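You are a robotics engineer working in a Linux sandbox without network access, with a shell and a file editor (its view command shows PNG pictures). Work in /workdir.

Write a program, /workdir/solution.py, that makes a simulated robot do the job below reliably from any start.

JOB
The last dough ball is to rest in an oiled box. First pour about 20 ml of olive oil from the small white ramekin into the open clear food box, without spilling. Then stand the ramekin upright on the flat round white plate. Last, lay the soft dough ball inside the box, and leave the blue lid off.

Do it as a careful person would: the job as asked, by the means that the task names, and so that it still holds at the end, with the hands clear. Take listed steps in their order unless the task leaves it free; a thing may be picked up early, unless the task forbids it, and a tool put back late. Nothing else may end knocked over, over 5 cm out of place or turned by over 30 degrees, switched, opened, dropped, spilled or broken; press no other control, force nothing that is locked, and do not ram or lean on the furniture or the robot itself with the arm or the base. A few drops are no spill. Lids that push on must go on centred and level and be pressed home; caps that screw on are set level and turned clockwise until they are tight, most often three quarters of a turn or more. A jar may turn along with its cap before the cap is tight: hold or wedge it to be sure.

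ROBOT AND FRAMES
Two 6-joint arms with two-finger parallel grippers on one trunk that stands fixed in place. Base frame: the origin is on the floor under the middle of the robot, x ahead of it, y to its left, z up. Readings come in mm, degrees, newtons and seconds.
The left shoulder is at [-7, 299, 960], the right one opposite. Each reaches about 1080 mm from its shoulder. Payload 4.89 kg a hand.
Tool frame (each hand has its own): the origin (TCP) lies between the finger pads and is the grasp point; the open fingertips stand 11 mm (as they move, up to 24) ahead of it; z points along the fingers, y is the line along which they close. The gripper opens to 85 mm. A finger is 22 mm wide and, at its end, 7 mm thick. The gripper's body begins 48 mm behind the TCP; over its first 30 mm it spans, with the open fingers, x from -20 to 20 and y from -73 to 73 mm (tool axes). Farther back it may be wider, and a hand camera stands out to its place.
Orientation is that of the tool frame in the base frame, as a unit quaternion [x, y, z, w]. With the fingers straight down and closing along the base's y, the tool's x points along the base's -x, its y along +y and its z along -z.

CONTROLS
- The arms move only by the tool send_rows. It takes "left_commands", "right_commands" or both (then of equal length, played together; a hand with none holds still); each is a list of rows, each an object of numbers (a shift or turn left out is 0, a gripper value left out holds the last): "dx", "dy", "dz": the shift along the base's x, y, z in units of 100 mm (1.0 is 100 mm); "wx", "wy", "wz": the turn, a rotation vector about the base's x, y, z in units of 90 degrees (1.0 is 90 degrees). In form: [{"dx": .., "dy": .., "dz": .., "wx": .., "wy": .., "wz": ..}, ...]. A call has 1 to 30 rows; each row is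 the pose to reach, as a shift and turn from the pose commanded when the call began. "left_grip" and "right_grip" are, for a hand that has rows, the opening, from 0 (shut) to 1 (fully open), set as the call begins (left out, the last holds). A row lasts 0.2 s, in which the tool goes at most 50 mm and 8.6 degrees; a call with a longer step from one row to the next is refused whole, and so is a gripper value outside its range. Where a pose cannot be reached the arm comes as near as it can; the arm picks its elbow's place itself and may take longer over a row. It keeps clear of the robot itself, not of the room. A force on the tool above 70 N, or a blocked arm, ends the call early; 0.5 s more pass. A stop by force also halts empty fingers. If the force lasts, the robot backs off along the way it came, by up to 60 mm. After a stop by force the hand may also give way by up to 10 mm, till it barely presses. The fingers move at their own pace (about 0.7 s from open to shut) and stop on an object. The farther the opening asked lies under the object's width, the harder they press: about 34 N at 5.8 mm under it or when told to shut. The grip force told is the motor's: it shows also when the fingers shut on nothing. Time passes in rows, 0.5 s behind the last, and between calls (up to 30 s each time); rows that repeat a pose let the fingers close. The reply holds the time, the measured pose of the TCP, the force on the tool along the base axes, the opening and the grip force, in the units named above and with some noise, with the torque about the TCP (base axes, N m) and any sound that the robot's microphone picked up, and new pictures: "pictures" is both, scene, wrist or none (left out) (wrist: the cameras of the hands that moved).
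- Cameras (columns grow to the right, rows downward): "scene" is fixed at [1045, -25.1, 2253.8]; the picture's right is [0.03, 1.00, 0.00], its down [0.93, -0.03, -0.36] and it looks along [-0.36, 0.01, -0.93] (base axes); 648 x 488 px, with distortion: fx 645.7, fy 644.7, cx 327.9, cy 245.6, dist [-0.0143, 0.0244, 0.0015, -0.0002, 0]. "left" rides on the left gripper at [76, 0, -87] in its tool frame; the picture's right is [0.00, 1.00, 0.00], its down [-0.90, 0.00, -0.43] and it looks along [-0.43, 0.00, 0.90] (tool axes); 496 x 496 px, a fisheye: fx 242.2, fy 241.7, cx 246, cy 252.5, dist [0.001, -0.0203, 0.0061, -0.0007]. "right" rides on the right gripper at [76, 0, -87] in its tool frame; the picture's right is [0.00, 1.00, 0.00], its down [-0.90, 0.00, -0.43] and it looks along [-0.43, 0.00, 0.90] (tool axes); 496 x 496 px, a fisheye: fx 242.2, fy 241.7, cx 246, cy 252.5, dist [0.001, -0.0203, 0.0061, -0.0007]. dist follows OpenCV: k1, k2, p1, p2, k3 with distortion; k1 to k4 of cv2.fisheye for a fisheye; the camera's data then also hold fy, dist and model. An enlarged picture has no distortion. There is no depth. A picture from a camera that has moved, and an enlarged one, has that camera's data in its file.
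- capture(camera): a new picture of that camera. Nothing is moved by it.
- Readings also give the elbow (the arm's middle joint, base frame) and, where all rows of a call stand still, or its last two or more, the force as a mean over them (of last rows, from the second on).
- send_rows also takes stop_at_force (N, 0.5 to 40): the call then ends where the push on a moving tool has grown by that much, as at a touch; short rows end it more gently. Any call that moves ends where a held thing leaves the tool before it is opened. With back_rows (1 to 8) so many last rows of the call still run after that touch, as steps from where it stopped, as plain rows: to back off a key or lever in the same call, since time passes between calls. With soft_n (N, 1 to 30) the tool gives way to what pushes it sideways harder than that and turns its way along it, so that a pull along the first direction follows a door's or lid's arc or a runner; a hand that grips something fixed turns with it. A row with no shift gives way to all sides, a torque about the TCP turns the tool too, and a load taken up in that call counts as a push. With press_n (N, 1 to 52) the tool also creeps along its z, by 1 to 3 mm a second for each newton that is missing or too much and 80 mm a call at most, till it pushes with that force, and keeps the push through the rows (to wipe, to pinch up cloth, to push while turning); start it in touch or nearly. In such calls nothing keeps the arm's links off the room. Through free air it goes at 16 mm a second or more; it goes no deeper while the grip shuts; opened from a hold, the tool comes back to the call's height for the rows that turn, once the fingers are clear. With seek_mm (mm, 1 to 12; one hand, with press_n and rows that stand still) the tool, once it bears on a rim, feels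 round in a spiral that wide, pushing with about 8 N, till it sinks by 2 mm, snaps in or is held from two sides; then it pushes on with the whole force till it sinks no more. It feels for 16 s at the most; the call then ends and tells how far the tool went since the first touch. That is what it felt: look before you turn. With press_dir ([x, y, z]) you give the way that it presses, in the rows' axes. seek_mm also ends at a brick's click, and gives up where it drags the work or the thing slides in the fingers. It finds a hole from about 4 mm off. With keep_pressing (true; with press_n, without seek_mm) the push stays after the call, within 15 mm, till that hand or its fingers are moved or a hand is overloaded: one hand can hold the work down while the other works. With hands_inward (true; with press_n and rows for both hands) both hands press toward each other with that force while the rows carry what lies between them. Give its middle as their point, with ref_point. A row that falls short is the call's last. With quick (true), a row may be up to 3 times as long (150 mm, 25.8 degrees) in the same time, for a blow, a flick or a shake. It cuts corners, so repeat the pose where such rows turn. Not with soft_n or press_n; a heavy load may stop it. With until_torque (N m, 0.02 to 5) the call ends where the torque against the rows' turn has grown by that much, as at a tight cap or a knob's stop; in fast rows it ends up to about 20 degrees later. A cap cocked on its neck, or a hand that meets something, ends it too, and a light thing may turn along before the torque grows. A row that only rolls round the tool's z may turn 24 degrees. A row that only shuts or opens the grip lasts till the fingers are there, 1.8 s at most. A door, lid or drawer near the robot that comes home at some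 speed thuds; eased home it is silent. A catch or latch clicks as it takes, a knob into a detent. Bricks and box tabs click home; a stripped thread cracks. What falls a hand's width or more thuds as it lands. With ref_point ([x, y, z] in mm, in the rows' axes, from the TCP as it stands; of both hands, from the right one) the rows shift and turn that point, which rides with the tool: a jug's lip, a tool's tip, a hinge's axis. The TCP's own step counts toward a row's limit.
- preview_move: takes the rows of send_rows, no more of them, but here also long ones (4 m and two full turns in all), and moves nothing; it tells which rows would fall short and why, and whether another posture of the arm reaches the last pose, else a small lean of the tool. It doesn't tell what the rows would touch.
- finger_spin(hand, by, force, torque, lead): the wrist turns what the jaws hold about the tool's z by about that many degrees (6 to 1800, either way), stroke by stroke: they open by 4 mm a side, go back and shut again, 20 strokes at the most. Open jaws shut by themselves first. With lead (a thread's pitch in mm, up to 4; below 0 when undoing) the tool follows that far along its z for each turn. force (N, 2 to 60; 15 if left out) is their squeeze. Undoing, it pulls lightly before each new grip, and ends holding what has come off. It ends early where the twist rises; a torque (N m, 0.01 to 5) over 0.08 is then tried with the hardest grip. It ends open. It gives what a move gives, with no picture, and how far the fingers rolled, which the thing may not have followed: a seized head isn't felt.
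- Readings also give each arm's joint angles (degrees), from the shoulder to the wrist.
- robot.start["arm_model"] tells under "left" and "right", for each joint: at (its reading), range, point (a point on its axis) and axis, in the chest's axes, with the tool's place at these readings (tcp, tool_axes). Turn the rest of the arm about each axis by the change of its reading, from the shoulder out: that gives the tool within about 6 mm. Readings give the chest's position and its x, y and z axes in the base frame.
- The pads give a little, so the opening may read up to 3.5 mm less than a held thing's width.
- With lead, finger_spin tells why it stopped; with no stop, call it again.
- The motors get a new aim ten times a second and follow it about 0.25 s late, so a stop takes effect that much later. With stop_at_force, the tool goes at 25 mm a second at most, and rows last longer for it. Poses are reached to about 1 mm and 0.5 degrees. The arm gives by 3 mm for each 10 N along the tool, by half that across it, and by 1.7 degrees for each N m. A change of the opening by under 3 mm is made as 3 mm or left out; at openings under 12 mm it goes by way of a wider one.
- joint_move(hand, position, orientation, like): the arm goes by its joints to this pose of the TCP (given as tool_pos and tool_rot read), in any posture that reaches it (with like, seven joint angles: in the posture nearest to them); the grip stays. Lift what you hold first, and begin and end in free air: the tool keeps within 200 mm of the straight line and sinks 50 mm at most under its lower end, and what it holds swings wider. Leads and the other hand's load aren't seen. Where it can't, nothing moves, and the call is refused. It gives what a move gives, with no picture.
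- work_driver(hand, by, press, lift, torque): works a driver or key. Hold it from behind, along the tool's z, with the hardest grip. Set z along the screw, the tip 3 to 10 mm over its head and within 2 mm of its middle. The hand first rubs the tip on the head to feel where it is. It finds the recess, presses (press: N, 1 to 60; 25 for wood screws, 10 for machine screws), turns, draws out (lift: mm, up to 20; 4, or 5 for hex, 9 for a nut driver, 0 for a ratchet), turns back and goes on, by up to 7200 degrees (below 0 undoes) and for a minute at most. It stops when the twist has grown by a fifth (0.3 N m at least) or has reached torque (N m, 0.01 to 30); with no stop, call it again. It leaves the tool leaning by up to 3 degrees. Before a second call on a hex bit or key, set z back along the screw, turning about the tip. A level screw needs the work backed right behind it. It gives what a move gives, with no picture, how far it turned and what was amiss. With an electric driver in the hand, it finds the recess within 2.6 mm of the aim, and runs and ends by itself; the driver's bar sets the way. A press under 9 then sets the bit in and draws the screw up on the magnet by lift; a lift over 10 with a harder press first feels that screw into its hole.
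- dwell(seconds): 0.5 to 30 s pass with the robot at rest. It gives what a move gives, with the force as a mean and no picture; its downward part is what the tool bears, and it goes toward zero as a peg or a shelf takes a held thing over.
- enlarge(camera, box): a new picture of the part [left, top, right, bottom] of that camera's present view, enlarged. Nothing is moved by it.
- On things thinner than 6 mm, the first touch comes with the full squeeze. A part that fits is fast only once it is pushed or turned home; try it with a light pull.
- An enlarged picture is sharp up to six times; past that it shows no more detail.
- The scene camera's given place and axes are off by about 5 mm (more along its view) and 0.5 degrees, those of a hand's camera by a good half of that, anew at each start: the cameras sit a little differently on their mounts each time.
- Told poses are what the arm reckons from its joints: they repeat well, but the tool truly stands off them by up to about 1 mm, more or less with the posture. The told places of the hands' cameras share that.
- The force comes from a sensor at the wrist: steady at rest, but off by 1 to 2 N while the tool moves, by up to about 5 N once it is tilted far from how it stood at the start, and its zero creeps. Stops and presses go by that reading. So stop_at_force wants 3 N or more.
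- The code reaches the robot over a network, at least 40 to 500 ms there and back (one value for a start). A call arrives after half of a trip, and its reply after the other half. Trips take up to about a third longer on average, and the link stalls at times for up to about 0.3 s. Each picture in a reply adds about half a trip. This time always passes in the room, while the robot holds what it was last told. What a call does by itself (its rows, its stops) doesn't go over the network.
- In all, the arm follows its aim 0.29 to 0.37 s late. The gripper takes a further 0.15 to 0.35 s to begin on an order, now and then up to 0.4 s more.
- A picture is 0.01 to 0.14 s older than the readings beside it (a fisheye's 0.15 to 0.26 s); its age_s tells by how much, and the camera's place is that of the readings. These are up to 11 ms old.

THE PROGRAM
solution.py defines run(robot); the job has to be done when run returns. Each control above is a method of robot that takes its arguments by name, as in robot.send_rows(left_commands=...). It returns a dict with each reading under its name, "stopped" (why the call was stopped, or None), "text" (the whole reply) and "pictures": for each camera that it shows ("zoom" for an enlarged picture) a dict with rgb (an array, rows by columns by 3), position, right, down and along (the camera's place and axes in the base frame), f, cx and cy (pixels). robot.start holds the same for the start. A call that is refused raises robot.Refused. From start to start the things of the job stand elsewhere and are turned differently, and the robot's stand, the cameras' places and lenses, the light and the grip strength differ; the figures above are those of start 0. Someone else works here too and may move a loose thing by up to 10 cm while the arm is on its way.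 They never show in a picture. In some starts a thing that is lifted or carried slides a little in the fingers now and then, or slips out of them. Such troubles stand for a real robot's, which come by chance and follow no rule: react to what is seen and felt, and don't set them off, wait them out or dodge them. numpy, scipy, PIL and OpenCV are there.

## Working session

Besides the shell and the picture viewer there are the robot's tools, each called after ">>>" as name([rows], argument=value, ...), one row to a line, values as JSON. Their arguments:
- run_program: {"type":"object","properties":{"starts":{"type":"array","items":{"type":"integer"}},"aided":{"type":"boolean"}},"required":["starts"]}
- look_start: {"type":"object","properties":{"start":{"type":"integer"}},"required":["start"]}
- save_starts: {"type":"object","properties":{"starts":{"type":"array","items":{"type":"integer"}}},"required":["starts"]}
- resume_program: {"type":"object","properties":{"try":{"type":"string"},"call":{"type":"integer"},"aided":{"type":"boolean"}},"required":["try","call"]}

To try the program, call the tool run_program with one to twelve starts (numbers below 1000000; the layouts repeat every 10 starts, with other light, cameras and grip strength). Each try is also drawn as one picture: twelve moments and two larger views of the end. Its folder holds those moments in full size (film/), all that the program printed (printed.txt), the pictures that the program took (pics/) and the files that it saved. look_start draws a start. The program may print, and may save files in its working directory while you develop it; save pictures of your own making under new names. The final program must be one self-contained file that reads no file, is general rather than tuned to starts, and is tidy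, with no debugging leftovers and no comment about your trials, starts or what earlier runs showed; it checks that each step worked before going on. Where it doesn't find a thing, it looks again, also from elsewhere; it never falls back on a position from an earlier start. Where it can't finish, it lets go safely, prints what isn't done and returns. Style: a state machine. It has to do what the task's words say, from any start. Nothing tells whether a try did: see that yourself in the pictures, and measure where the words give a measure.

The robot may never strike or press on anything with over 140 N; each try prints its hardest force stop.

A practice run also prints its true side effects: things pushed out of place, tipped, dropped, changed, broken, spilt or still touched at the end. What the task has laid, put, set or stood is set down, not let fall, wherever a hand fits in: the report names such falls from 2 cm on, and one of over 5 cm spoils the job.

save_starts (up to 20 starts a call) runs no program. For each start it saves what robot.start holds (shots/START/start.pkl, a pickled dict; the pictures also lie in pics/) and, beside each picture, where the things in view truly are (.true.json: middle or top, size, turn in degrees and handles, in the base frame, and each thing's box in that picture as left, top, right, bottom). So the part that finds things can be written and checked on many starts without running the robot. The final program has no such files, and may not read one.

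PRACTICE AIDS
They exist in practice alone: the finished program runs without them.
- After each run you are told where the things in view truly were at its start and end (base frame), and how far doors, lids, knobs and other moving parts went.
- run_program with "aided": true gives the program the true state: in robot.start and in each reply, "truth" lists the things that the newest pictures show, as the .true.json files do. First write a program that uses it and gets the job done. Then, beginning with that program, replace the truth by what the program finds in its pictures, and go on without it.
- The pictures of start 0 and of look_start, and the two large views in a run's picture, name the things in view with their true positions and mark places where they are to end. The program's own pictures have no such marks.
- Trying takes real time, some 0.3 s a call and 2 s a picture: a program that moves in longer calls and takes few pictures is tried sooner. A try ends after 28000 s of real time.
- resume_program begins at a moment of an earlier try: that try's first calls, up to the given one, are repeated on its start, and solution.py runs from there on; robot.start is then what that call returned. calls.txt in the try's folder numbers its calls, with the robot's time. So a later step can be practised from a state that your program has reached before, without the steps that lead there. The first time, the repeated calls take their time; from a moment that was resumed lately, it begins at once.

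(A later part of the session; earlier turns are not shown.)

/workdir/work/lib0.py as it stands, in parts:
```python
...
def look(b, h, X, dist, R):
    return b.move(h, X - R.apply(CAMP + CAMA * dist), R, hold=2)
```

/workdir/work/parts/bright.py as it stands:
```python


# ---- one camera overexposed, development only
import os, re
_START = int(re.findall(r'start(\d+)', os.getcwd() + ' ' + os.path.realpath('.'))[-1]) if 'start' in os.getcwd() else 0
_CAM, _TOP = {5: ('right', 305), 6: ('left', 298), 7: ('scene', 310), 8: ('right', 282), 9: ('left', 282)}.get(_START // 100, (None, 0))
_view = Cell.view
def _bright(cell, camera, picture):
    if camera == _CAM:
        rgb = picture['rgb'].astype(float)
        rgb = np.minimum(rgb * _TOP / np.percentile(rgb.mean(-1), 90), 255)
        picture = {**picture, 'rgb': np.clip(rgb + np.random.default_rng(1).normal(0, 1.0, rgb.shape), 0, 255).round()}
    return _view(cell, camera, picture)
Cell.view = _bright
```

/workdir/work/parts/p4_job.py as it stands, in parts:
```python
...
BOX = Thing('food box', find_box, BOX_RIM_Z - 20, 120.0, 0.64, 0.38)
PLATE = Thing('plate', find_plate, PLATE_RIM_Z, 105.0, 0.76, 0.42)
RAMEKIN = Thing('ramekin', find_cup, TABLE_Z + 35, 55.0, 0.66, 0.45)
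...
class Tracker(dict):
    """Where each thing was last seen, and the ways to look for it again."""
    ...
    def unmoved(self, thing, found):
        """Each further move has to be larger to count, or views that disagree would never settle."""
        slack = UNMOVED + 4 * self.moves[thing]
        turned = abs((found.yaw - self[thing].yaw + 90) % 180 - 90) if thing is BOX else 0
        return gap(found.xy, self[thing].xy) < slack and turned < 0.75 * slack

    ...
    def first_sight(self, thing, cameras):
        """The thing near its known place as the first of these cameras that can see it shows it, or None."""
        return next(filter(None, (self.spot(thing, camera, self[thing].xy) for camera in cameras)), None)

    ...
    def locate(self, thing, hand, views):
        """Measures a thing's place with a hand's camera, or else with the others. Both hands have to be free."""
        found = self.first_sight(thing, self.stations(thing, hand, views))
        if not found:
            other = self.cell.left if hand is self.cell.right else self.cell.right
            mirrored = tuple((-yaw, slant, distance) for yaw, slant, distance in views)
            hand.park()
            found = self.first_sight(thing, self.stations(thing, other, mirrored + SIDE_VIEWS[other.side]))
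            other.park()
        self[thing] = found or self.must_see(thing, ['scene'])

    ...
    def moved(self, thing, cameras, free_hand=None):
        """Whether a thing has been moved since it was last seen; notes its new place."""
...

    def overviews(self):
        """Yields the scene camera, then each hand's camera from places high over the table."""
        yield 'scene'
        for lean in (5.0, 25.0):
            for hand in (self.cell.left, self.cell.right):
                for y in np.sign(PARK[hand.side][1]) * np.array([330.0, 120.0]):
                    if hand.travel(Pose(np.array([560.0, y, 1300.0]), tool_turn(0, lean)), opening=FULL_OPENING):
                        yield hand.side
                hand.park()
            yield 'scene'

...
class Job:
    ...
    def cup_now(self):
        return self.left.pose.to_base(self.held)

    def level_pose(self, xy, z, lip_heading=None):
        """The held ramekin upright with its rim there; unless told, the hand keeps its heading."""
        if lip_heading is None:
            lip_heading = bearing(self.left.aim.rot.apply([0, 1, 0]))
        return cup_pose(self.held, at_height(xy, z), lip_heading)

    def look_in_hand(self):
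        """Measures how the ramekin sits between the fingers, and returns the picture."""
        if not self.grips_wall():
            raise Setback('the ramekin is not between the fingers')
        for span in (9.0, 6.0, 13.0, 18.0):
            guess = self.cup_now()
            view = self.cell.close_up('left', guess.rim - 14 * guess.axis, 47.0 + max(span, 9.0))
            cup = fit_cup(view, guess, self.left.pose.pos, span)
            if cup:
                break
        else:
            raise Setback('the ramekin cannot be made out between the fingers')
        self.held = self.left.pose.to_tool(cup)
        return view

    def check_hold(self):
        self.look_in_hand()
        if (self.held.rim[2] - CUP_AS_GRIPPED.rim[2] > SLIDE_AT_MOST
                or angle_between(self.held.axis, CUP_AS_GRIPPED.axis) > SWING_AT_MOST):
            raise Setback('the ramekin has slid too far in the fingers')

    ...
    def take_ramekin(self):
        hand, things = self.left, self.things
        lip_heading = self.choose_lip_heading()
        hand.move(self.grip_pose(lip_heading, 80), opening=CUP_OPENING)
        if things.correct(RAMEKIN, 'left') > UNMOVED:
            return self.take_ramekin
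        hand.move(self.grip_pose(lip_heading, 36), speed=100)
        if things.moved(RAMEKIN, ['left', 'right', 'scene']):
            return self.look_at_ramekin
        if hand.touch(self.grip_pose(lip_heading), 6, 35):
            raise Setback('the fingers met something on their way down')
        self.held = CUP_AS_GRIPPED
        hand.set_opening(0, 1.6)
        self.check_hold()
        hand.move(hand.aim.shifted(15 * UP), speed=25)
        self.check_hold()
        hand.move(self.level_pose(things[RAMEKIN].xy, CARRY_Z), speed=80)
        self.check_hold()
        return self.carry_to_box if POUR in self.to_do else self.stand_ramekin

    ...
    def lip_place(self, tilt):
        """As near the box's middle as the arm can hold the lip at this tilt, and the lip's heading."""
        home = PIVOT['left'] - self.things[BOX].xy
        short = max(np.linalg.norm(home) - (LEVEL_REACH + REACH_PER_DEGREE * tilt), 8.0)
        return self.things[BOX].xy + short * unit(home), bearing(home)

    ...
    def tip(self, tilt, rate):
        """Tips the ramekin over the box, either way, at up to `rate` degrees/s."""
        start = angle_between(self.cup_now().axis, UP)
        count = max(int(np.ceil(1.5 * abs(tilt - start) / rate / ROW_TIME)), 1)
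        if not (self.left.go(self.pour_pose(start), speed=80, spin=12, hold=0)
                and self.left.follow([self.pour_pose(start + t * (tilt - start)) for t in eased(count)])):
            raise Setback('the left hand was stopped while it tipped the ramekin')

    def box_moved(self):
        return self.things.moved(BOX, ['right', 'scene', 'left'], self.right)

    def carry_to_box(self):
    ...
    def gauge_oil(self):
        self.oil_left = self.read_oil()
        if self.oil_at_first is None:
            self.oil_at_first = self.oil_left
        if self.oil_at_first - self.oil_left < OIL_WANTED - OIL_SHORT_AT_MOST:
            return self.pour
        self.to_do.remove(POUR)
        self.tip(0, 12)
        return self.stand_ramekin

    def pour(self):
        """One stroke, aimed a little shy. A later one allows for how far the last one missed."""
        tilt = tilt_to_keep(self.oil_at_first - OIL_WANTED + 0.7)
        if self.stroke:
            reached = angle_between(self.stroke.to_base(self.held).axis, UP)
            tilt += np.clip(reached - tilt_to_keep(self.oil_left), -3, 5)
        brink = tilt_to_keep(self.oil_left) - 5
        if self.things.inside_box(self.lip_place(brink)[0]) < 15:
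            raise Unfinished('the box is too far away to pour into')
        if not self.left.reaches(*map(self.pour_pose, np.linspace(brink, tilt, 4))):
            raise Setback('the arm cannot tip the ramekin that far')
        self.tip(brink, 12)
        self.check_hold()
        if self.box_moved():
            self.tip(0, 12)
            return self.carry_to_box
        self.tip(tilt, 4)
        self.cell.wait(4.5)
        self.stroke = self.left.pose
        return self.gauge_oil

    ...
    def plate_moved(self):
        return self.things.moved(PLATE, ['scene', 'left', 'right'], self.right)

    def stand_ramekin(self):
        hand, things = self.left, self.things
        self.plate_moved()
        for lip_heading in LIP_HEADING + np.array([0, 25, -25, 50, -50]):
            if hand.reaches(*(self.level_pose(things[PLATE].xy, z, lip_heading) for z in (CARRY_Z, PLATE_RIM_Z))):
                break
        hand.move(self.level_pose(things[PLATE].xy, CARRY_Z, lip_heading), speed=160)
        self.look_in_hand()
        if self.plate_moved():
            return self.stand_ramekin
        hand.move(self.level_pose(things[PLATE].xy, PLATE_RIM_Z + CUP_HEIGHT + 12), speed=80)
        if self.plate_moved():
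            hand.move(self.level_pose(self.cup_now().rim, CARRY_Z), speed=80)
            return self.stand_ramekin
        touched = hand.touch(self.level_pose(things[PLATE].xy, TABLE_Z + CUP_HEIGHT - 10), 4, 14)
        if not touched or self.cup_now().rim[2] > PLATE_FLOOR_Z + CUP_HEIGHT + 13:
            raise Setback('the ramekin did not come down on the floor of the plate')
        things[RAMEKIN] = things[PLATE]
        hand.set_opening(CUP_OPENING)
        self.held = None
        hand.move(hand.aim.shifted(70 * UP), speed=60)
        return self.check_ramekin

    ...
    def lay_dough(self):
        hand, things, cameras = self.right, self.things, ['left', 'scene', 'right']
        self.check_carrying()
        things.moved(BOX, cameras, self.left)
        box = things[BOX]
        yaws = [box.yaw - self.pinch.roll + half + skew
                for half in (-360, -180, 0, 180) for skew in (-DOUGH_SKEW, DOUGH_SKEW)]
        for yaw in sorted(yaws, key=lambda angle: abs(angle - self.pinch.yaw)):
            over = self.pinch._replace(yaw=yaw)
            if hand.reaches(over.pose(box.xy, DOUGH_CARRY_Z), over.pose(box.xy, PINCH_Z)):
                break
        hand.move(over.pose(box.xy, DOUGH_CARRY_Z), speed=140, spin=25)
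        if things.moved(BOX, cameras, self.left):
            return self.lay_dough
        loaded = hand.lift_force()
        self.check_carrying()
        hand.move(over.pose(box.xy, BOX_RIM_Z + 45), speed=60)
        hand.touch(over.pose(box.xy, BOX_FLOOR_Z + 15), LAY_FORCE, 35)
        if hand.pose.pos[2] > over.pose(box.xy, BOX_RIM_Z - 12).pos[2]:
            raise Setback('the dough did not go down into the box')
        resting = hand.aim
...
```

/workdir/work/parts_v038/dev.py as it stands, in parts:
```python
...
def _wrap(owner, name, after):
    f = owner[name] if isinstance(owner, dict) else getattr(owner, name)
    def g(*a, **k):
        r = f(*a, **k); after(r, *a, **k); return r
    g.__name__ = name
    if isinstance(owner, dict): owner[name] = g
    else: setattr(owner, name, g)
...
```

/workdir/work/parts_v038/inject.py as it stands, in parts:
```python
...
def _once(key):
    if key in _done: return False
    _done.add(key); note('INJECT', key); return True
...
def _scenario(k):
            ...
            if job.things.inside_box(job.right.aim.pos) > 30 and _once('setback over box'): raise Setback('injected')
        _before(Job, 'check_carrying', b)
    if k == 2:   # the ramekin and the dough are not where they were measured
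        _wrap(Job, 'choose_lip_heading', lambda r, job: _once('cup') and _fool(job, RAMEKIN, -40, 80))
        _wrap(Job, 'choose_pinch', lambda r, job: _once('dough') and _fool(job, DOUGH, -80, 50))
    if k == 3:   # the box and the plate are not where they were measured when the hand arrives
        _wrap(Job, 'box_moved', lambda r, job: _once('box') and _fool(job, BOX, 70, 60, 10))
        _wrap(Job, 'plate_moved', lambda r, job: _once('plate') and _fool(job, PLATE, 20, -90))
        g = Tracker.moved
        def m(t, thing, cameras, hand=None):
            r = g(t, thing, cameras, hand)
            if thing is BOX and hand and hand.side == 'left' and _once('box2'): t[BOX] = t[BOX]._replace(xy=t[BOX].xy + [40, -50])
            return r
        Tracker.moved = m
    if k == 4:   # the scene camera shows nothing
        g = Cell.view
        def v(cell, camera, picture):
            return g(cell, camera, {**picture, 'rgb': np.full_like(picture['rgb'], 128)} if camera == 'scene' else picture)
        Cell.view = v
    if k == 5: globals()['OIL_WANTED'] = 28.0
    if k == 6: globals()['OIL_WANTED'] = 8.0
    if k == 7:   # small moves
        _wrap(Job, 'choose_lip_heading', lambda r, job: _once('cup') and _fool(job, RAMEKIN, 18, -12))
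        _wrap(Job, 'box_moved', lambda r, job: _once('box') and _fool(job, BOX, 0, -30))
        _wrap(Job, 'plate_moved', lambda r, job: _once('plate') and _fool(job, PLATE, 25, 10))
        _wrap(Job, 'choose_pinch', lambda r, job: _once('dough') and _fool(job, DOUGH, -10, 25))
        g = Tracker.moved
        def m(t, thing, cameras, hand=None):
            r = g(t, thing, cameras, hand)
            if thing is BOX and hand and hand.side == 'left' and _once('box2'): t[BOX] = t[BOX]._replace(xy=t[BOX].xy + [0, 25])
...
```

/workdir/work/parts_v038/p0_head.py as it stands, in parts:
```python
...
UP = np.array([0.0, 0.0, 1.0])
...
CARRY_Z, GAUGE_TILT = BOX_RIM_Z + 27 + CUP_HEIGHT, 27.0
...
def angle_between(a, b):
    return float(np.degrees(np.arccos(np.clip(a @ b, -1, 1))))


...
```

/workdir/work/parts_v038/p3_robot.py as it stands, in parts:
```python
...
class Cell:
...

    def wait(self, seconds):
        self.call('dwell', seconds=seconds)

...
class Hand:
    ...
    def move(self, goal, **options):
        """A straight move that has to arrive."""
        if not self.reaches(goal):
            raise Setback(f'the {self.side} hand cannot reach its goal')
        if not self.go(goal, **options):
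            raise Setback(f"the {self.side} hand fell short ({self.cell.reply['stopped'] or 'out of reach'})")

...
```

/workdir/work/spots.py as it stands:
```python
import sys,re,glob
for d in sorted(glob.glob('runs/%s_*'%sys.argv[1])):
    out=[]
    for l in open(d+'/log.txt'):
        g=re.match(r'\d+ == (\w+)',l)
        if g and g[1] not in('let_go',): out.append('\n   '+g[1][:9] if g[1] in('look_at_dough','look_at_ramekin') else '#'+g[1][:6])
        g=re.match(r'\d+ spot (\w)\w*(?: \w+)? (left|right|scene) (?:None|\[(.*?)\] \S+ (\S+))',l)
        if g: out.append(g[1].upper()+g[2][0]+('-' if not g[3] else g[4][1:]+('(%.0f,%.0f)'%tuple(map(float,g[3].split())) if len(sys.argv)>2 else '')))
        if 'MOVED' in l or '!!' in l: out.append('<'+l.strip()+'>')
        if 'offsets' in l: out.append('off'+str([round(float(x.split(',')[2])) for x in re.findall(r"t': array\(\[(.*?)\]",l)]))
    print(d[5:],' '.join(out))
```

```bash
cd /workdir && python3 work/spots.py '048' xy > /tmp/s48.txt; awk '/^048_/{p=($1~/511|549|334/)} p' /tmp/s48.txt | cut -c1-900 | head -24; grep -n "INJECT" runs/048_start{511,549,334}/log.txt; grep -n -A22 "INJECT plate" runs/048_start549/log.txt | cut -c1-200; grep " oil " runs/048_start975/log.txt | cut -c1-60
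```

```text
048_start334 #survey Fs.90(592,-117) Ds.93(879,-166) Ps.99(580,423) Rs.94(680,88) Fr.80(594,-132) Fr.73(594,-129) Pl.99(582,414) off[5, 3] 
   look_at_r Rl.02(686,80) #take_r Rl.89(686,80) #take_r Rl.82(686,80) Rl.69(685,80) #carry_ Fr.68(594,-130) Fr- Fs- Fl- Fr- Fr- Fr- <66 !! the food box is out of sight> #survey Fs.90(594,-129) Ds.93(881,-178) Ps.99(582,411) Rs.94(683,77) Fr.80(594,-132) Fr.76(594,-129) Pl.99(582,414) off[5, 3] 
   look_at_r Rl.03(686,81) #take_r Rl.82(686,81) Rl.72(685,81) #carry_ Fr- Fs.49(590,-133) Fr.46(595,-129) #gauge_ #pour Fr.57(594,-128) #gauge_ #stand_ Ps.99(582,412) Ps- Pl.77(583,417) <148 MOVED plate> #stand_ Ps.49(583,412) Ps.58(583,411) Ps.63(582,411) #check_ Pl.99(582,414) Rl.01(584,419) 
   look_at_d Fr- Fr- Fr.81(594,-132) Dr.83(886,-181) Fl.91(590,-131) #take_d Dr.92(886,-180) #take_d Dr.81(886,-182) Dr.84(888,-181) #lay_do Fl.90(589,-130) Fl- Fs- Fr- Fl- Fl- Fl- <221 !! the food box is out of sight> #survey Fs.90(594,-129) Ds.94(881,-180) #check_ Fr- Fr.73(594,-131) Dr.58(882,-185) 
   look_at_d Fr.79(594,-132) Dr.58(882,-185) Fl.91(590,-131) #take_d Dr.91(884,-179) Dr.72(885,-177) #lay_do Fl.90(589,-131) Fl.55(588,-128) #check_ Fr.81(593,-133) Dr.85(594,-132)
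048_start511 #survey Fs.91(547,-80) Ds.94(844,-187) Ps.00(574,259) Rs.05(602,92) Fr- Fr- Fr- Fl.84(537,-76) Fr- Fr- Fr- Pl.99(565,265) off[-5, -1] 
   look_at_r Rl.05(593,99) #take_r Rl.03(594,99) #take_r Rl.80(593,100) Rl.68(592,99) #carry_ Fr- Fs.92(582,-121) <71 MOVED food box> Fr- Fs- Fl- Fr- Fr- Fr- <86 !! the food box is out of sight> #survey Fs.93(582,-120) Ds.94(834,-182) Ps.00(564,264) Rs.05(594,98) Fr- Fr- Fr- Fl.85(582,-120) Fr- Fr- Fr- Pl.99(565,265) off[-5, -1] 
   look_at_r Rl.04(595,101) #take_r Rl.80(595,101) Rl.66(593,100) #carry_ Fr- Fs.92(582,-120) Fr- Fs- Fl- Fr- Fr- Fr- <171 !! the food box is out of sight> #survey Fs.93(582,-120) Ds.94(834,-182) Ps.00(565,264) Rs.05(596,100) Fr- Fr- Fr- Fl.86(582,-121) Fr- Fr- Fr- Pl.99(565,265) off[-5, -1] 
   look_at_r Rl.04(596,103) #take_r Rl.80(596,103) Rl.66(595,103) #carry_ Fr- Fs.92(582,-120) Fr- Fs- Fl- Fr- Fr- Fr- <256 !! the food box is out of sight> #survey Fs.93(582,-120) Ds.94(834,-182) Ps.00(565,264) Rs.05(596,102) Fr- Fr- Fr- Fl.85(582,-120) Fr- Fr- Fr- Pl.99(565,265) off[-5, -1] 
   look_at_r Rl.04(597,104) #take_r Rl.81(597,105) Rl.65(595,104) #carry_ Fr- Fs.92(582,-120) Fr- Fs- Fl- Fr- Fr- Fr- <341 !! the food box is out of sight> #survey Fs.93(582,-119) Ds.94(834,-182) Ps.00(565,264) Rs.05(596,104) Fr- Fr- Fr- Fl.86(582,-120) Fr- Fr- Fr- Pl.99(564,265) off[-5, -1] 
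   look_at_r Rl.05(597,106) #take_r Rl.81(597,106) Rl.68(596,106) #carry_ Fr- Fs.92(582,-120) Fr- Fs- Fl- Fr- Fr- Fr- <426 !! the food box is out of sight> #survey Fs.93(582,-120) Ds.94(834,-182) Ps.00(565,264) Rs.05(598,105) Fr- Fr- Fr- Fl.86(582,-121) Fr- Fr- Fr- Pl.99(565,265) off[-5, -1] 
   look_at_r Rl.04(599,107) #take_r Rl.80(598,108) Rl.69(598,108) #carry_ Fr- Fs.92(582,-120) Fr- Fs- Fl- Fr- Fr- Fr- <511 !! the food box is out of sight> #survey Fs.93(582,-120) Ds.94(834,-182) Ps.00(565,264) Rs.05(598,106) Fr- Fr- Fr- Fl.86(582,-120) Fr- Fr- Fr- Pl.99(564,265) off[-5, -1] 
   look_at_r Rl.04(599,109) #take_r Rl.81(599,109) Rl.68(598,109) #carry_ Fr- Fs.92(582,-119) Fr- Fs- Fl- Fr- Fr- Fr- <596 !! the food box is out of sight> #survey Fs.93(582,-120) Ds.94(834,-182) Ps.00(565,264) Rs.05(600,108) Fr- Fr- Fr- Fl.85(582,-120) Fr- Fr- Fr- Pl.99(564,265) off[-5, -1] 
   look_at_r Rl.04(601,110)
048_start549 #survey Fs.91(609,-251) Ds.94(883,-276) Ps.00(648,183) Rs.99(673,-24) Fr- Fr- Fr- Fl.88(616,-249) Fr- Fr- Fr- Pl.99(656,185) off[-10, 6] 
   look_at_r Rl.04(677,-18) #take_r Rl.87(677,-18) Rl.67(676,-18) #carry_ Fr.47(606,-249) Fr- Fs- Fl.75(612,-245) <73 MOVED food box> #carry_ Fr- Fs.39(612,-250) Fr- Fs.54(618,-250) #gauge_ #pour Fr- Fs.56(617,-249) #gauge_ #stand_ Ps.00(655,185) Ps- Pl- Pr- Pr- Pr- Pr- <118 !! the plate is out of sight> #survey Fs.91(616,-249) Ds.94(891,-274) Ps.82(656,186) Rs.89(677,97) #check_ Pl.80(655,186) Rl.68(678,99) #take_r Rl.49(678,102) Rl- Rr- Rs- <151 !! the ramekin is out of sight> #survey Fs.91(616,-249) Ds.94(891,-274) Ps.82(656,186) Rs.89(677,97) #check_ Pl.79(656,186) Rl.66(678,100) #take_r Rl.48(678,103) Rl- Rr- Rs- <182 !! the ramekin is out of sight> #survey Fs.91(616,-249) Ds.94(891,-274) Ps.82(656,185) Rs.89(677,97) #check_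 Pl.79(655,186) Rl.68(679,100) #take_r Rl.49(678,103) Rl- Rr- Rs- <213 !! the ramekin is out of sight> #survey Fs.92(616,-249) Ds.94(891,-274) Ps.82(656,185) Rs.
runs/048_start511/log.txt:19:50 INJECT cup
runs/048_start549/log.txt:31:67 INJECT box
runs/048_start549/log.txt:63:102 INJECT plate
runs/048_start334/log.txt:14:31 INJECT cup
runs/048_start334/log.txt:28:51 INJECT box
runs/048_start334/log.txt:85:142 INJECT plate
runs/048_start334/log.txt:109:185 INJECT dough
runs/048_start334/log.txt:120:206 INJECT box2
63:102 INJECT plate
64-106 fit 9.0 [10.  9. 10. 10.  7.  3.] x [-0.3 -0.3  0.3  0.   0.3] rim z 1041.5 tilt 1.0
65-106   held [-1.5 45.  -2.7] [0. 4.] 6.1 21.7
66-107 spot plate scene None
67-108 spot plate left None
68-109 spot plate right None
69-112 spot plate right None
70-115 spot plate right None
71-118 spot plate right None
72-118 !! the plate is out of sight
73-118 == survey
74-118 == let_go
75-119 STOP stopped in row 28 (left hand): the force on the tool changed by as much as was asked; the commanded pose now l
76-119 touch left True [706.6  62.  963. ]
77-130 spot food box scene [ 616.3 -248.9] 48.8 0.91
78-132 spot dough ball scene [ 890.6 -273.8] -0.6 0.94
79-134 spot plate scene [656.  185.7] -0.8 0.82
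80-136 spot ramekin scene [677.  97.] 0.5 0.89
81-136 == check_ramekin
82-139 spot plate left [655.2 186.5] 0.2 0.80
83-142 spot ramekin left [678.5  99.3] 0.2 0.68
84-142 == take_ramekin
85-146 spot ramekin left [677.9 102.4] -0.2 0.49
56 oil [] cup [606.06, -143.93, 1040.68] [0.004, 0.00888, 0.
60 oil [36.6 39.1] cup [658.21, -198.27, 1053.39] [-0.31239,
73 oil [14.1 16.3] cup [657.46, -199.19, 1057.83] [-0.31426,
```

View /workdir/runs/048_start549/film.png

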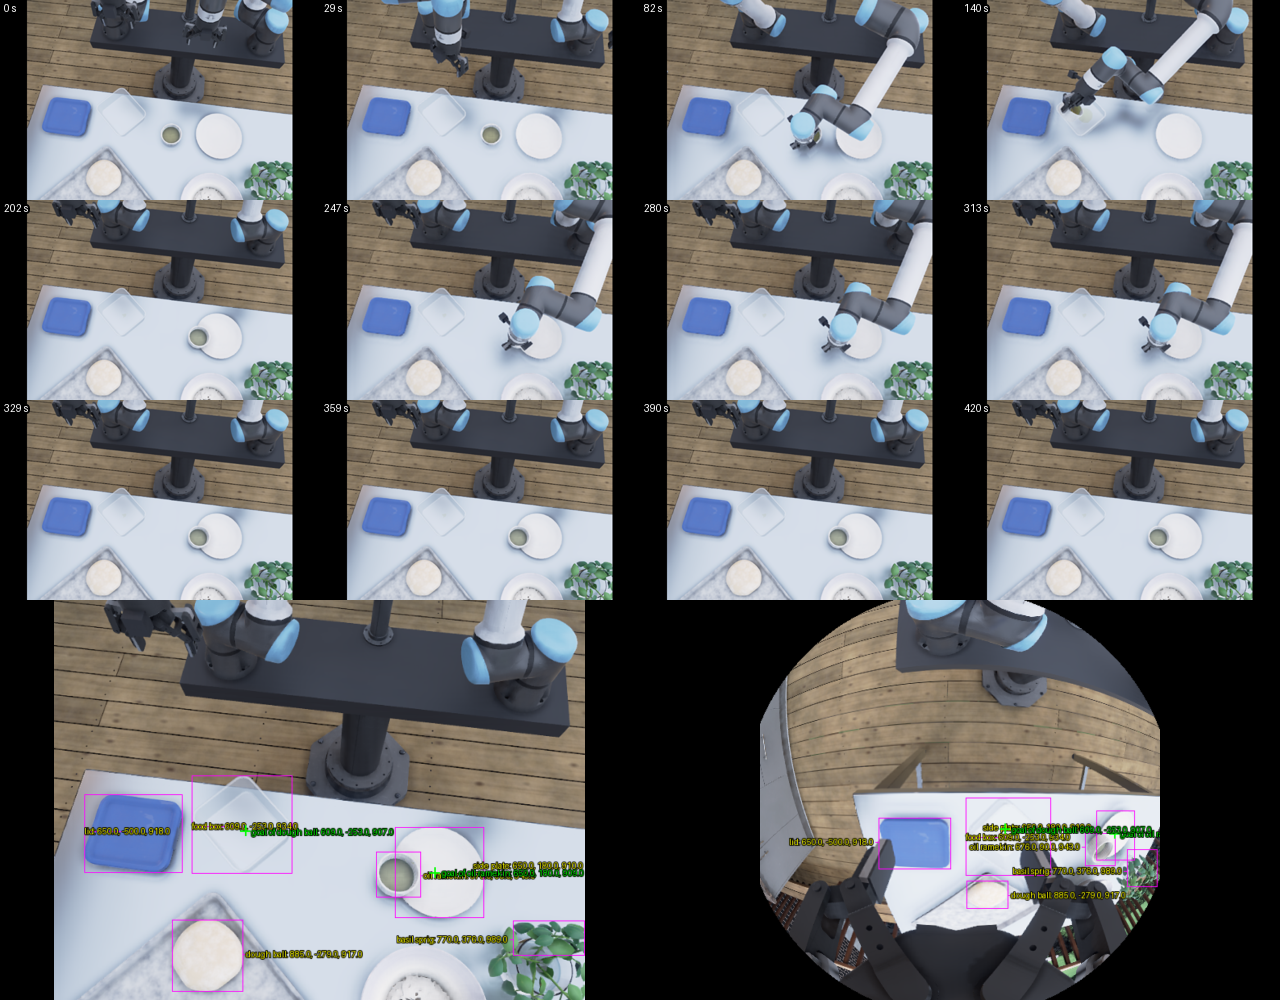

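```bash
cd /workdir && python3 - <<'EOF'
def edit(p,pairs):
    s=open(p).read()
    for a,b in pairs:
        assert s.count(a)==1,a
        s=s.replace(a,b)
    open(p,'w').write(s)
edit('work/parts/p3_robot.py',[('''    def wait(self, seconds):
''','''    def other(self, hand):
        return self.left if hand is self.right else self.right

    def wait(self, seconds):
''')])
edit('work/parts/p4_job.py',[
("other = self.cell.left if hand is self.cell.right else self.cell.right","other = self.cell.other(hand)"),
('''    def overviews(self):
''','''    def moved_below(self, thing, cameras, hand, way_back):
        """The same for a thing that a laden hand may hide: if need be, the hand backs off for a look."""
        here, free_hand = hand.aim, self.cell.other(hand)
        try:
            return self.moved(thing, cameras, free_hand)
        except Setback:
            for pose in way_back:
                hand.move(pose, speed=140, spin=15)
        if self.moved(thing, cameras, free_hand):
            return True
        for pose in [*reversed(way_back[:-1]), here]:
            hand.move(pose, speed=140, spin=15)
        return False

    def overviews(self):
'''),
('''    def look_in_hand(self):
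''','''    def way_to(self, xy):
        """The poses by which the held ramekin is set upright and carried to a place."""
        return [self.level_pose(place, CARRY_Z) for place in (self.cup_now().rim, xy)]

    def look_in_hand(self):
'''),
('''        return self.things.moved(BOX, ['right', 'scene', 'left'], self.right)
''','''        way_back = self.way_to(self.things[RAMEKIN].xy)
        return self.things.moved_below(BOX, ['right', 'scene', 'left'], self.left, way_back)
'''),
('''        self.check_hold()
        if self.box_moved():
            self.tip(0, 12)
            return self.carry_to_box
''','''        if self.box_moved():
            self.tip(0, 12)
            return self.carry_to_box
        self.check_hold()
'''),
('''        return self.things.moved(PLATE, ['scene', 'left', 'right'], self.right)
''','''        way_back = self.way_to(self.lip_place(0)[0])
        return self.things.moved_below(PLATE, ['scene', 'left', 'right'], self.left, way_back)
'''),
("        things.moved(BOX, cameras, self.left)\n        box","        things.moved_below(BOX, cameras, hand, [self.lifted])\n        box"),
("if things.moved(BOX, cameras, self.left):","if things.moved_below(BOX, cameras, hand, [self.lifted]):"),
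])
EOF
sh work/build.sh dev.py inject.py bright.py && echo built
```

```text
built
```

>>> run_program(starts=[334,511,549,552,516,607])

```text
start 334: the program ran to its end; ended at 279 s after 199 calls; force stops 0; side effects: none; picture: runs/049_start334/film.png
truly, at the start (base frame, mm): oil ramekin middle [682.0, 78.0, 923.0], turned 179.0 degrees; food box middle [591.0, -130.0, 934.0], turned -54.0 degrees; side plate middle [580.0, 417.0, 910.0], turned 174.0 degrees; dough ball middle [885.0, -179.0, 917.0]
truly, at the end (base frame, mm): oil ramekin middle [581.0, 418.0, 929.0], turned 172.0 degrees; food box middle [591.0, -130.0, 934.0], turned -54.0 degrees; side plate middle [580.0, 417.0, 910.0], turned 174.0 degrees; dough ball middle [591.0, -122.0, 923.0]; lid middle [650.0, -400.0, 918.0], turned -90.0 degrees
truly, parts that move: kitchen scale tare button slides from 0 (shut) to 2 (open) mm: -0 at the start, -0 to -0 on the way, -0 at the end
scenario 7
Oil poured: 20.6 of 37.9 ml.
All done.

start 511: the program ran to its end; ended at 182 s after 139 calls; force stops 0; side effects: none; picture: runs/049_start511/film.png
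truly, at the start (base frame, mm): oil ramekin middle [590.0, 100.0, 923.0], turned -90.0 degrees; food box middle [535.0, -72.0, 934.0], turned 77.0 degrees; side plate middle [563.0, 269.0, 910.0], turned -83.0 degrees; dough ball middle [835.0, -179.0, 917.0]; basil sprig middle [762.0, 413.0, 997.0], turned -111.0 degrees; basil sprig middle [720.0, 476.0, 989.0], turned -85.0 degrees; lid middle [600.0, -400.0, 918.0], turned -90.0 degrees; basil sprig middle [753.0, 504.0, 999.0], turned -103.0 degrees; basil sprig middle [827.0, 444.0, 986.0], turned -92.0 degrees; serving spoon middle [881.0, 299.0, 955.0], turned -87.0 degrees
truly, at the end (base frame, mm): oil ramekin middle [591.0, 102.0, 923.0], turned -88.0 degrees; food box middle [535.0, -72.0, 934.0], turned 77.0 degrees; side plate middle [563.0, 269.0, 910.0], turned -83.0 degrees; dough ball middle [835.0, -179.0, 917.0]; lid middle [600.0, -400.0, 918.0], turned -90.0 degrees; basil sprig middle [720.0, 476.0, 989.0], turned -85.0 degrees; basil sprig middle [762.0, 413.0, 997.0], turned -111.0 degrees; basil sprig middle [753.0, 504.0, 999.0], turned -103.0 degrees
truly, parts that move: kitchen scale tare button slides from 0 (shut) to 2 (open) mm: -0 at the start, -0 to -0 on the way, -0 at the end
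scenario 2
Giving up: too many tries.
Not done: pour the oil into the box; stand the ramekin on the plate; lay the dough in the box.

start 549: the program ran to its end; ended at 391 s after 261 calls; force stops 0; side effects: none; picture: runs/049_start549/film.png
truly, at the start (base frame, mm): oil ramekin middle [676.0, -26.0, 923.0], turned 159.0 degrees; food box middle [609.0, -253.0, 934.0], turned 49.0 degrees; side plate middle [650.0, 180.0, 910.0], turned -90.0 degrees; dough ball middle [885.0, -279.0, 917.0]
truly, at the end (base frame, mm): oil ramekin middle [656.0, 179.0, 929.0], turned 149.0 degrees; food box middle [609.0, -253.0, 934.0], turned 49.0 degrees; side plate middle [650.0, 180.0, 910.0], turned -90.0 degrees; dough ball middle [611.0, -258.0, 921.0]; lid middle [650.0, -500.0, 918.0], turned -90.0 degrees
truly, parts that move: kitchen scale tare button slides from 0 (shut) to 2 (open) mm: -0 at the start, -0 to -0 on the way, -0 at the end
scenario 3
Oil poured: 20.3 of 38.5 ml.
All done.

start 552: the program ran to its end; ended at 508 s after 342 calls; force stops 0; side effects: none; picture: runs/049_start552/film.png
truly, at the start (base frame, mm): oil ramekin middle [666.0, 70.0, 923.0], turned -66.0 degrees; food box middle [653.0, -129.0, 934.0], turned -33.0 degrees; side plate middle [645.0, 308.0, 910.0], turned -90.0 degrees; dough ball middle [935.0, -229.0, 917.0]
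truly, at the end (base frame, mm): oil ramekin middle [643.0, 309.0, 929.0], turned -69.0 degrees; food box middle [653.0, -131.0, 934.0], turned -33.0 degrees; side plate middle [645.0, 308.0, 910.0], turned -90.0 degrees; dough ball middle [652.0, -136.0, 923.0]
truly, parts that move: kitchen scale tare button slides from 0 (shut) to 2 (open) mm: -0 at the start, -0 to -0 on the way, -0 at the end
scenario 7
Oil poured: 18.9 of 38.4 ml.
All done.

start 516: the program ran to its end; ended at 544 s after 401 calls; force stops 0; side effects: none; picture: runs/049_start516/film.png
truly, at the start (base frame, mm): oil ramekin middle [642.0, -6.0, 923.0], turned 94.0 degrees; food box middle [639.0, -205.0, 934.0], turned 79.0 degrees; side plate middle [607.0, 240.0, 910.0], turned 89.0 degrees; dough ball middle [885.0, -229.0, 917.0]; lid middle [650.0, -450.0, 918.0], turned -90.0 degrees
truly, at the end (base frame, mm): oil ramekin middle [606.0, 240.0, 929.0], turned 97.0 degrees; food box middle [640.0, -205.0, 934.0], turned 79.0 degrees; side plate middle [607.0, 240.0, 910.0], turned 89.0 degrees; dough ball middle [642.0, -201.0, 921.0]; lid middle [650.0, -450.0, 918.0], turned -90.0 degrees
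truly, parts that move: kitchen scale tare button slides from 0 (shut) to 2 (open) mm: -0 at the start, -0 to -0 on the way, -0 at the end
scenario 7
Setback: the ramekin has slid too far in the fingers.
Oil poured: 19.4 of 37.6 ml.
All done.

start 607: the program ran to its end; ended at 251 s after 209 calls; force stops 0; side effects: none; picture: runs/049_start607/film.png
truly, at the start (base frame, mm): oil ramekin middle [615.0, -43.0, 923.0], turned 78.0 degrees; food box middle [547.0, -254.0, 934.0], turned 10.0 degrees; side plate middle [527.0, 199.0, 910.0], turned 96.0 degrees; dough ball middle [835.0, -279.0, 917.0]; lid middle [600.0, -500.0, 918.0], turned -90.0 degrees
truly, at the end (base frame, mm): oil ramekin middle [526.0, 209.0, 929.0], turned 80.0 degrees; food box middle [547.0, -254.0, 934.0], turned 10.0 degrees; side plate middle [527.0, 199.0, 910.0], turned 96.0 degrees; dough ball middle [549.0, -250.0, 922.0]; basil sprig middle [720.0, 376.0, 989.0], turned -85.0 degrees; lid middle [600.0, -500.0, 918.0], turned -90.0 degrees; basil sprig middle [753.0, 404.0, 999.0], turned -103.0 degrees; basil sprig middle [762.0, 313.0, 997.0], turned -111.0 degrees
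truly, parts that move: kitchen scale tare button slides from 0 (shut) to 2 (open) mm: -0 at the start, -0 to -0 on the way, -0 at the end
scenario 7
Oil poured: 20.0 of 39.5 ml.
All done.
```

```bash
cd /workdir && python3 work/spots.py '049' xy > /tmp/s49.txt; awk '/^049_/{p=($1~/511|516|552/)} p' /tmp/s49.txt | cut -c1-1300; grep -n -A14 "== carry_to_box" runs/049_start511/log.txt | sed -n 1,40p | cut -c1-150; grep "held\|!!\|==" runs/049_start516/log.txt | cut -c1-70 | head -36
```

```text
049_start511 #survey Fs.91(547,-80) Ds.94(844,-187) Ps.00(574,259) Rs.05(602,92) Fr- Fr- Fr- Fl.84(537,-76) Fr- Fr- Fr- Pl.99(565,265) off[-6, -1] 
   look_at_r Rl.04(593,99) #take_r Rl.03(593,99) #take_r Rl.80(593,100) Rl.67(591,98) #carry_ Fr.47(534,-85) Fr- Fs.68(536,28) <75 MOVED food box> #carry_ Fr- Fs.68(535,27) Fr- Fs- Fl.72(538,-75) <83 MOVED food box> #carry_ Fr.38(532,-89) Fr- Fs.66(538,26) <89 MOVED food box> #carry_ Fr- Fs.66(538,26) Fr- Fs- Fl.72(537,-75) <97 MOVED food box> #carry_ Fr.39(530,-91) Fr- Fs.67(539,24) <103 MOVED food box> #carry_ Fr- Fs.67(538,24) Fr- Fs- Fl.71(537,-75) <111 MOVED food box> #carry_ Fr- Fs.53(551,-94) Fr- Fs.67(541,24) <118 MOVED food box> #carry_ Fr- Fs.67(541,24) Fr- Fs- Fl.71(537,-75) <126 MOVED food box>
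049_start516 #survey Fs.93(644,-214) Ds.94(888,-238) Ps.99(612,229) Rs.07(648,-15) Fr- Fr- Fr- Fl.85(638,-205) Fr- Fr- Fr.45(638,-214) Pl.99(607,240) off[-6, 0] 
   look_at_r Rl.05(642,-5) #take_r Rl.84(641,-5) #take_r Rl.81(642,-5) Rl.69(640,-5) #carry_ Fr.40(638,-214) Fr- Fs- Fl- Fr- Fr- Fr- Fr- Fs.86(639,-205) <92 MOVED food box> #carry_ Fr.51(637,-212) Fr.42(638,-213) #gauge_ #pour Fr.40(638,-213) <107 !! the ramekin has slid too far in the fingers> #survey Fs.93(638,-204) Ds.94(882,-228) Ps.99(607,239) Rs.07(643,-4) Fr- Fr- Fr- Fl.86(638,-205) Fr- Fr- Fr.44(638,-214) Pl.99(607,240) off[-6, 0] 
   look_at_r Rl.05(642,-3) #take_r Rl.81(642,-3) Rl.66(642,-3) #carry_ Fr.48(638,-214) Fr- Fs.55(637,-205) #gauge_ #pour Fr- Fs.52(634,-196) #gauge_ #stand_ Ps.99(607,239) Ps- Pl.77(605,240) <209 MOVED plate> #stand_ Ps.43(607,238) Ps.61(606,242) Ps.57(607,239) #check_ Pl.99(607,240) Rl.04(607,243) 
   look_at_d Fr- Fr- Fr- Fl.86(638,-205) Dr- Dr- Dr- Dl.91(881,-228) Fl.91(637,-202) #take_d Dr- Dr- Dl.82(874,-241) <275 MOVED dough ball> 
   look_at_d Fr- Fr- Fr- Fl.86(638,-205) Dr- Dr- Dr- Dl.92(881,-229) Fl.91(638,-202) #take_d Dr- Dr- Dl.81(877,-227) #lay_do Fl.91(637,-204) Fl- Fs- Fr- Fl- Fl- Fl- Fl.85(637,-203) <352 MOVED food box> #lay_do Fl.85(637,-203) Fl.59(638,-200) #check_ Fr- Fr- Fr.41(635,-204) Dr- Dr- Dr- Dr- Dl.90(643,-204)
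049_start552 #survey Fs.85(643,-131) Ds.94(926,-230) Ps.00(637,312) Rs.03(657,72) Fr- Fr- Fr- Fl.84(656,-126) Fr- Fr- Fr- Pl.99(647,311) off[0, 4] 
   look_at_r Rl.02(665,74) #take_r Rl.82(664,74) #take_r Rl.83(665,74) Rl.70(664,73) #carry_ Fr- Fs.78(655,-129) Fr- Fs- Fl- Fr- Fr- Fr- Fr- Fs.78(656,-128) <100 MOVED food box> #carry_ Fr- Fs.78(655,-128) Fr- Fs- Fl.45(651,-127) #gauge_ #pour Fr- Fs- Fl.43(656,-129) #gauge_ #stand_ Ps.00(649,314) Ps- Pl.76(642,311) <137 MOVED plate> #stand_ Ps.43(645,311) Ps- Pl.76(646,312) Ps- Pl.58(644,313) #check_ Pl.99(647,311) Rl.01(643,314) 
   look_at_d Fr- Fr- Fr- Fl.84(656,-126) Dr- Dr- Dr- Dl.92(937,-227) Fl.90(657,-127) #take_d Dr- Dr- Dl.79(920,-231) <206 MOVED dough ball> 
   look_at_d Fr- Fr- Fr- Fl.84(656,-126) Dr- Dr- Dr- Dl.87(937,-227) Fl.90(656,-127) #take_d Dr- Dr- Dl.81(924,-228) #lay_do Fl.91(656,-128) Fl- Fs- Fr- Fl- Fl- Fl- Fl.88(656,-130) <285 MOVED food box> #lay_do Fl.88(655,-130) Fl.75(656,-124) #check_ Fr- Fr- Fr- Fl.80(656,-128) Dr- Dr- Dr- Dr- Dl.85(656,-134)
31:69 == carry_to_box
32-70 spot food box right [534.3 -84.6] 76.5 0.47
33-73 fit 9.0 [10. 10. 10. 10.  8. 10.] x [ 0.1 -0.2  0.5  0.6  0.2] rim z 1041.8 tilt 1.3
34-73   held [-0.8 39.3 -2.8] [-0.2  4.8] 7.1 24.7
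35-74 spot food box right None
36-75 spot food box scene [535.9  27.5] 54.1 0.68
37-75 MOVED food box
38:75 == carry_to_box
39-76 spot food box right None
40-77 spot food box scene [535.3  27. ] 54.5 0.68
41-80 fit 9.0 [10. 10. 10. 10.  3. 10.] x [-0.3 -0.5 -0.   0.1  0.3] rim z 1040.8 tilt 1.0
42-80   held [-0.2 39.2 -2.7] [-0.2  5. ] 7.1 24.6
43-81 spot food box right None
44-82 spot food box scene None
45-83 spot food box left [537.6 -74.6] 75.9 0.72
46-83 MOVED food box
47:83 == carry_to_box
48-84 spot food box right [531.5 -89.2] 78.3 0.38
49-87 fit 9.0 [10. 10. 10. 10.  8. 10.] x [ 0.1 -0.1  0.2  0.1  0. ] rim z 1040.4 tilt 1.0
50-87   held [-0.3 39.1 -2.9] [-0.2  5.1] 7.1 24.8
51-88 spot food box right None
52-89 spot food box scene [538.5  25.9] 53.3 0.66
53-89 MOVED food box
54:89 == carry_to_box
55-90 spot food box right None
56-91 spot food box scene [538.4  26.2] 53.3 0.66
57-94 fit 9.0 [10. 10. 10. 10.  3. 10.] x [-0.2  0.3 -0.1 -0.1  0.1] rim z 1040.9 tilt 1.0
58-94   held [-0.3 39.4 -2.7] [-0.2  5.3] 7.1 25.3
59-95 spot food box right None
60-96 spot food box scene None
61-97 spot food box left [537.1 -74.8] 75.4 0.72
62-97 MOVED food box
63:97 == carry_to_box
64-98 spot food box right [530.2 -90.8] 80.2 0.39
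65-101 fit 9.0 [10. 10. 10. 10.  9. 10.] x [ 0. -0. -0. -0. -0.] rim z 1040.8 tilt 1.0
66-101   held [-0.4 39.4 -2.7] [-0.2  5.2] 7.1 25.4
67-102 spot food box right None
68-103 spot food box scene [538.8  24.2] 53.8 0.67
69-103 MOVED food box
70:103 == carry_to_box
0 == survey
0 == let_go
47 == look_at_ramekin
50 == take_ramekin
54 == take_ramekin
64   held [ 1.  40.5 -5. ] [-1.1  5.8] 6.5 23.2
67   held [-0.3 42.3 -1.5] [-0.4  4.2] 6.5 22.6
70   held [ 0.6 42.6  0.2] [-0.6  4.6] 5.8 22.4
70 == carry_to_box
74   held [ 0.3 42.3  4.3] [-1.   5.1] 5.8 22.3
92 == carry_to_box
96   held [ 0.4 42.2  7.9] [-1.   5.3] 5.8 22.0
97 == gauge_oil
98   held [ 0.3 42.1  7.9] [-1.   5.2] 5.8 22.0
102   held [ 0.5 41.9 18. ] [-0.7  6.3] 5.8 22.0
102 == pour
107   held [ 0.9 42.  18.3] [-0.8  6.3] 5.8 22.1
107 !! the ramekin has slid too far in the fingers
107 == survey
107 == let_go
157 == look_at_ramekin
160 == take_ramekin
170   held [ 1.4 40.5 -4.3] [-0.8  5.8] 6.1 22.7
173   held [-0.  42.5 -1.3] [0.1 4.6] 6.1 22.0
176   held [-0.1 42.7 -0.7] [0.1 4.2] 6.1 22.6
176 == carry_to_box
180   held [-0.1 42.5 -1.4] [-0.1  4.6] 6.1 22.8
182 == gauge_oil
186   held [ 0.2 42.3 -0.4] [-1.1  5. ] 5.8 22.5
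186 == pour
192   held [ 0.6 42.4  0. ] [-1.3  4.8] 5.8 22.0
196 == gauge_oil
200   held [ 0.6 42.5  0.1] [-1.1  4.8] 5.8 22.5
202 == stand_ramekin
207   held [ 0.6 42.4 -0.6] [-1.   5.1] 5.8 22.1
209 == stand_ramekin
```

```bash
cd /workdir && python3 - <<'EOF'
def edit(p,pairs):
    s=open(p).read()
    for a,b in pairs:
        assert s.count(a)==1,a
        s=s.replace(a,b)
    open(p,'w').write(s)
edit('work/parts/p4_job.py',[
('''        """The same for a thing that a laden hand may hide: if need be, the hand backs off for a look."""
        here, free_hand = hand.aim, self.cell.other(hand)
        try:
            return self.moved(thing, cameras, free_hand)
        except Setback:
            for pose in way_back:
                hand.move(pose, speed=140, spin=15)
        if self.moved(thing, cameras, free_hand):
            return True
''','''        """The same for a thing that a laden hand may hide.

        Unless the thing shows at its known place, the hand backs off for a clear look. It comes back
        only if the thing has not been moved after all.
        """
        here, found = hand.aim, self.first_sight(thing, cameras)
        if found and self.unmoved(thing, found):
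            return False
        for pose in way_back:
            hand.move(pose, speed=140, spin=15)
        if self.moved(thing, cameras, self.cell.other(hand)):
            return True
'''),
('''        self.tip(brink, 12)
        if self.box_moved():
            self.tip(0, 12)
            return self.carry_to_box
''','''        self.check_hold()
        self.tip(brink, 12)
        if self.box_moved():
            return self.carry_to_box
'''),
('''            hand.move(self.level_pose(self.cup_now().rim, CARRY_Z), speed=80)
            return self.stand_ramekin
''','''            return self.stand_ramekin
'''),
])
edit('work/parts/inject.py',[
('''        g = Tracker.moved
        def m(t, thing, cameras, hand=None):
            r = g(t, thing, cameras, hand)
            if thing is BOX and hand and hand.side == 'left' and _once('box2'): t[BOX] = t[BOX]._replace(xy=t[BOX].xy + [40, -50])
            return r
        Tracker.moved = m
''','''        _wrap(Tracker, 'moved_below', lambda r, t, thing, c, hand, w: hand.side == 'right' and _once('box2') and t.__setitem__(BOX, t[BOX]._replace(xy=t[BOX].xy + [40, -50])))
'''),
('''        g = Tracker.moved
        def m(t, thing, cameras, hand=None):
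            r = g(t, thing, cameras, hand)
            if thing is BOX and hand and hand.side == 'left' and _once('box2'): t[BOX] = t[BOX]._replace(xy=t[BOX].xy + [0, 25])
            return r
        Tracker.moved = m
''','''        _wrap(Tracker, 'moved_below', lambda r, t, thing, c, hand, w: hand.side == 'right' and _once('box2') and t.__setitem__(BOX, t[BOX]._replace(xy=t[BOX].xy + [0, 25])))
'''),
("    if k == 5: globals()['OIL_WANTED'] = 28.0\n    if k == 6: globals()['OIL_WANTED'] = 8.0\n",
'''    if k in (5, 6):   # late moves (5), or nothing to be seen (6), at the brink and low over the plate
        g = Tracker.first_sight
        def f(t, thing, cameras):
            left = t.cell.left; tilt = angle_between(left.pose.rot.apply(-UP), UP)
            late = left.opening < 12 and (thing is BOX and tilt > 30 and _once('brink') or thing is PLATE and left.pose.pos[2] < 1000 and _once('low'))
            if late and k == 6: return None
            if late: t[thing] = t[thing]._replace(xy=t[thing].xy + [30, 45])
            return g(t, thing, cameras)
        Tracker.first_sight = f
'''),
])
EOF
sh work/build.sh dev.py inject.py bright.py && python3 -c "
for n in (511,549,334,312,314,324,341,360,503):print(n,(n//10+n)%10)"
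```

```text
511 2
549 3
334 7
312 3
314 5
324 6
341 5
360 6
503 3
```

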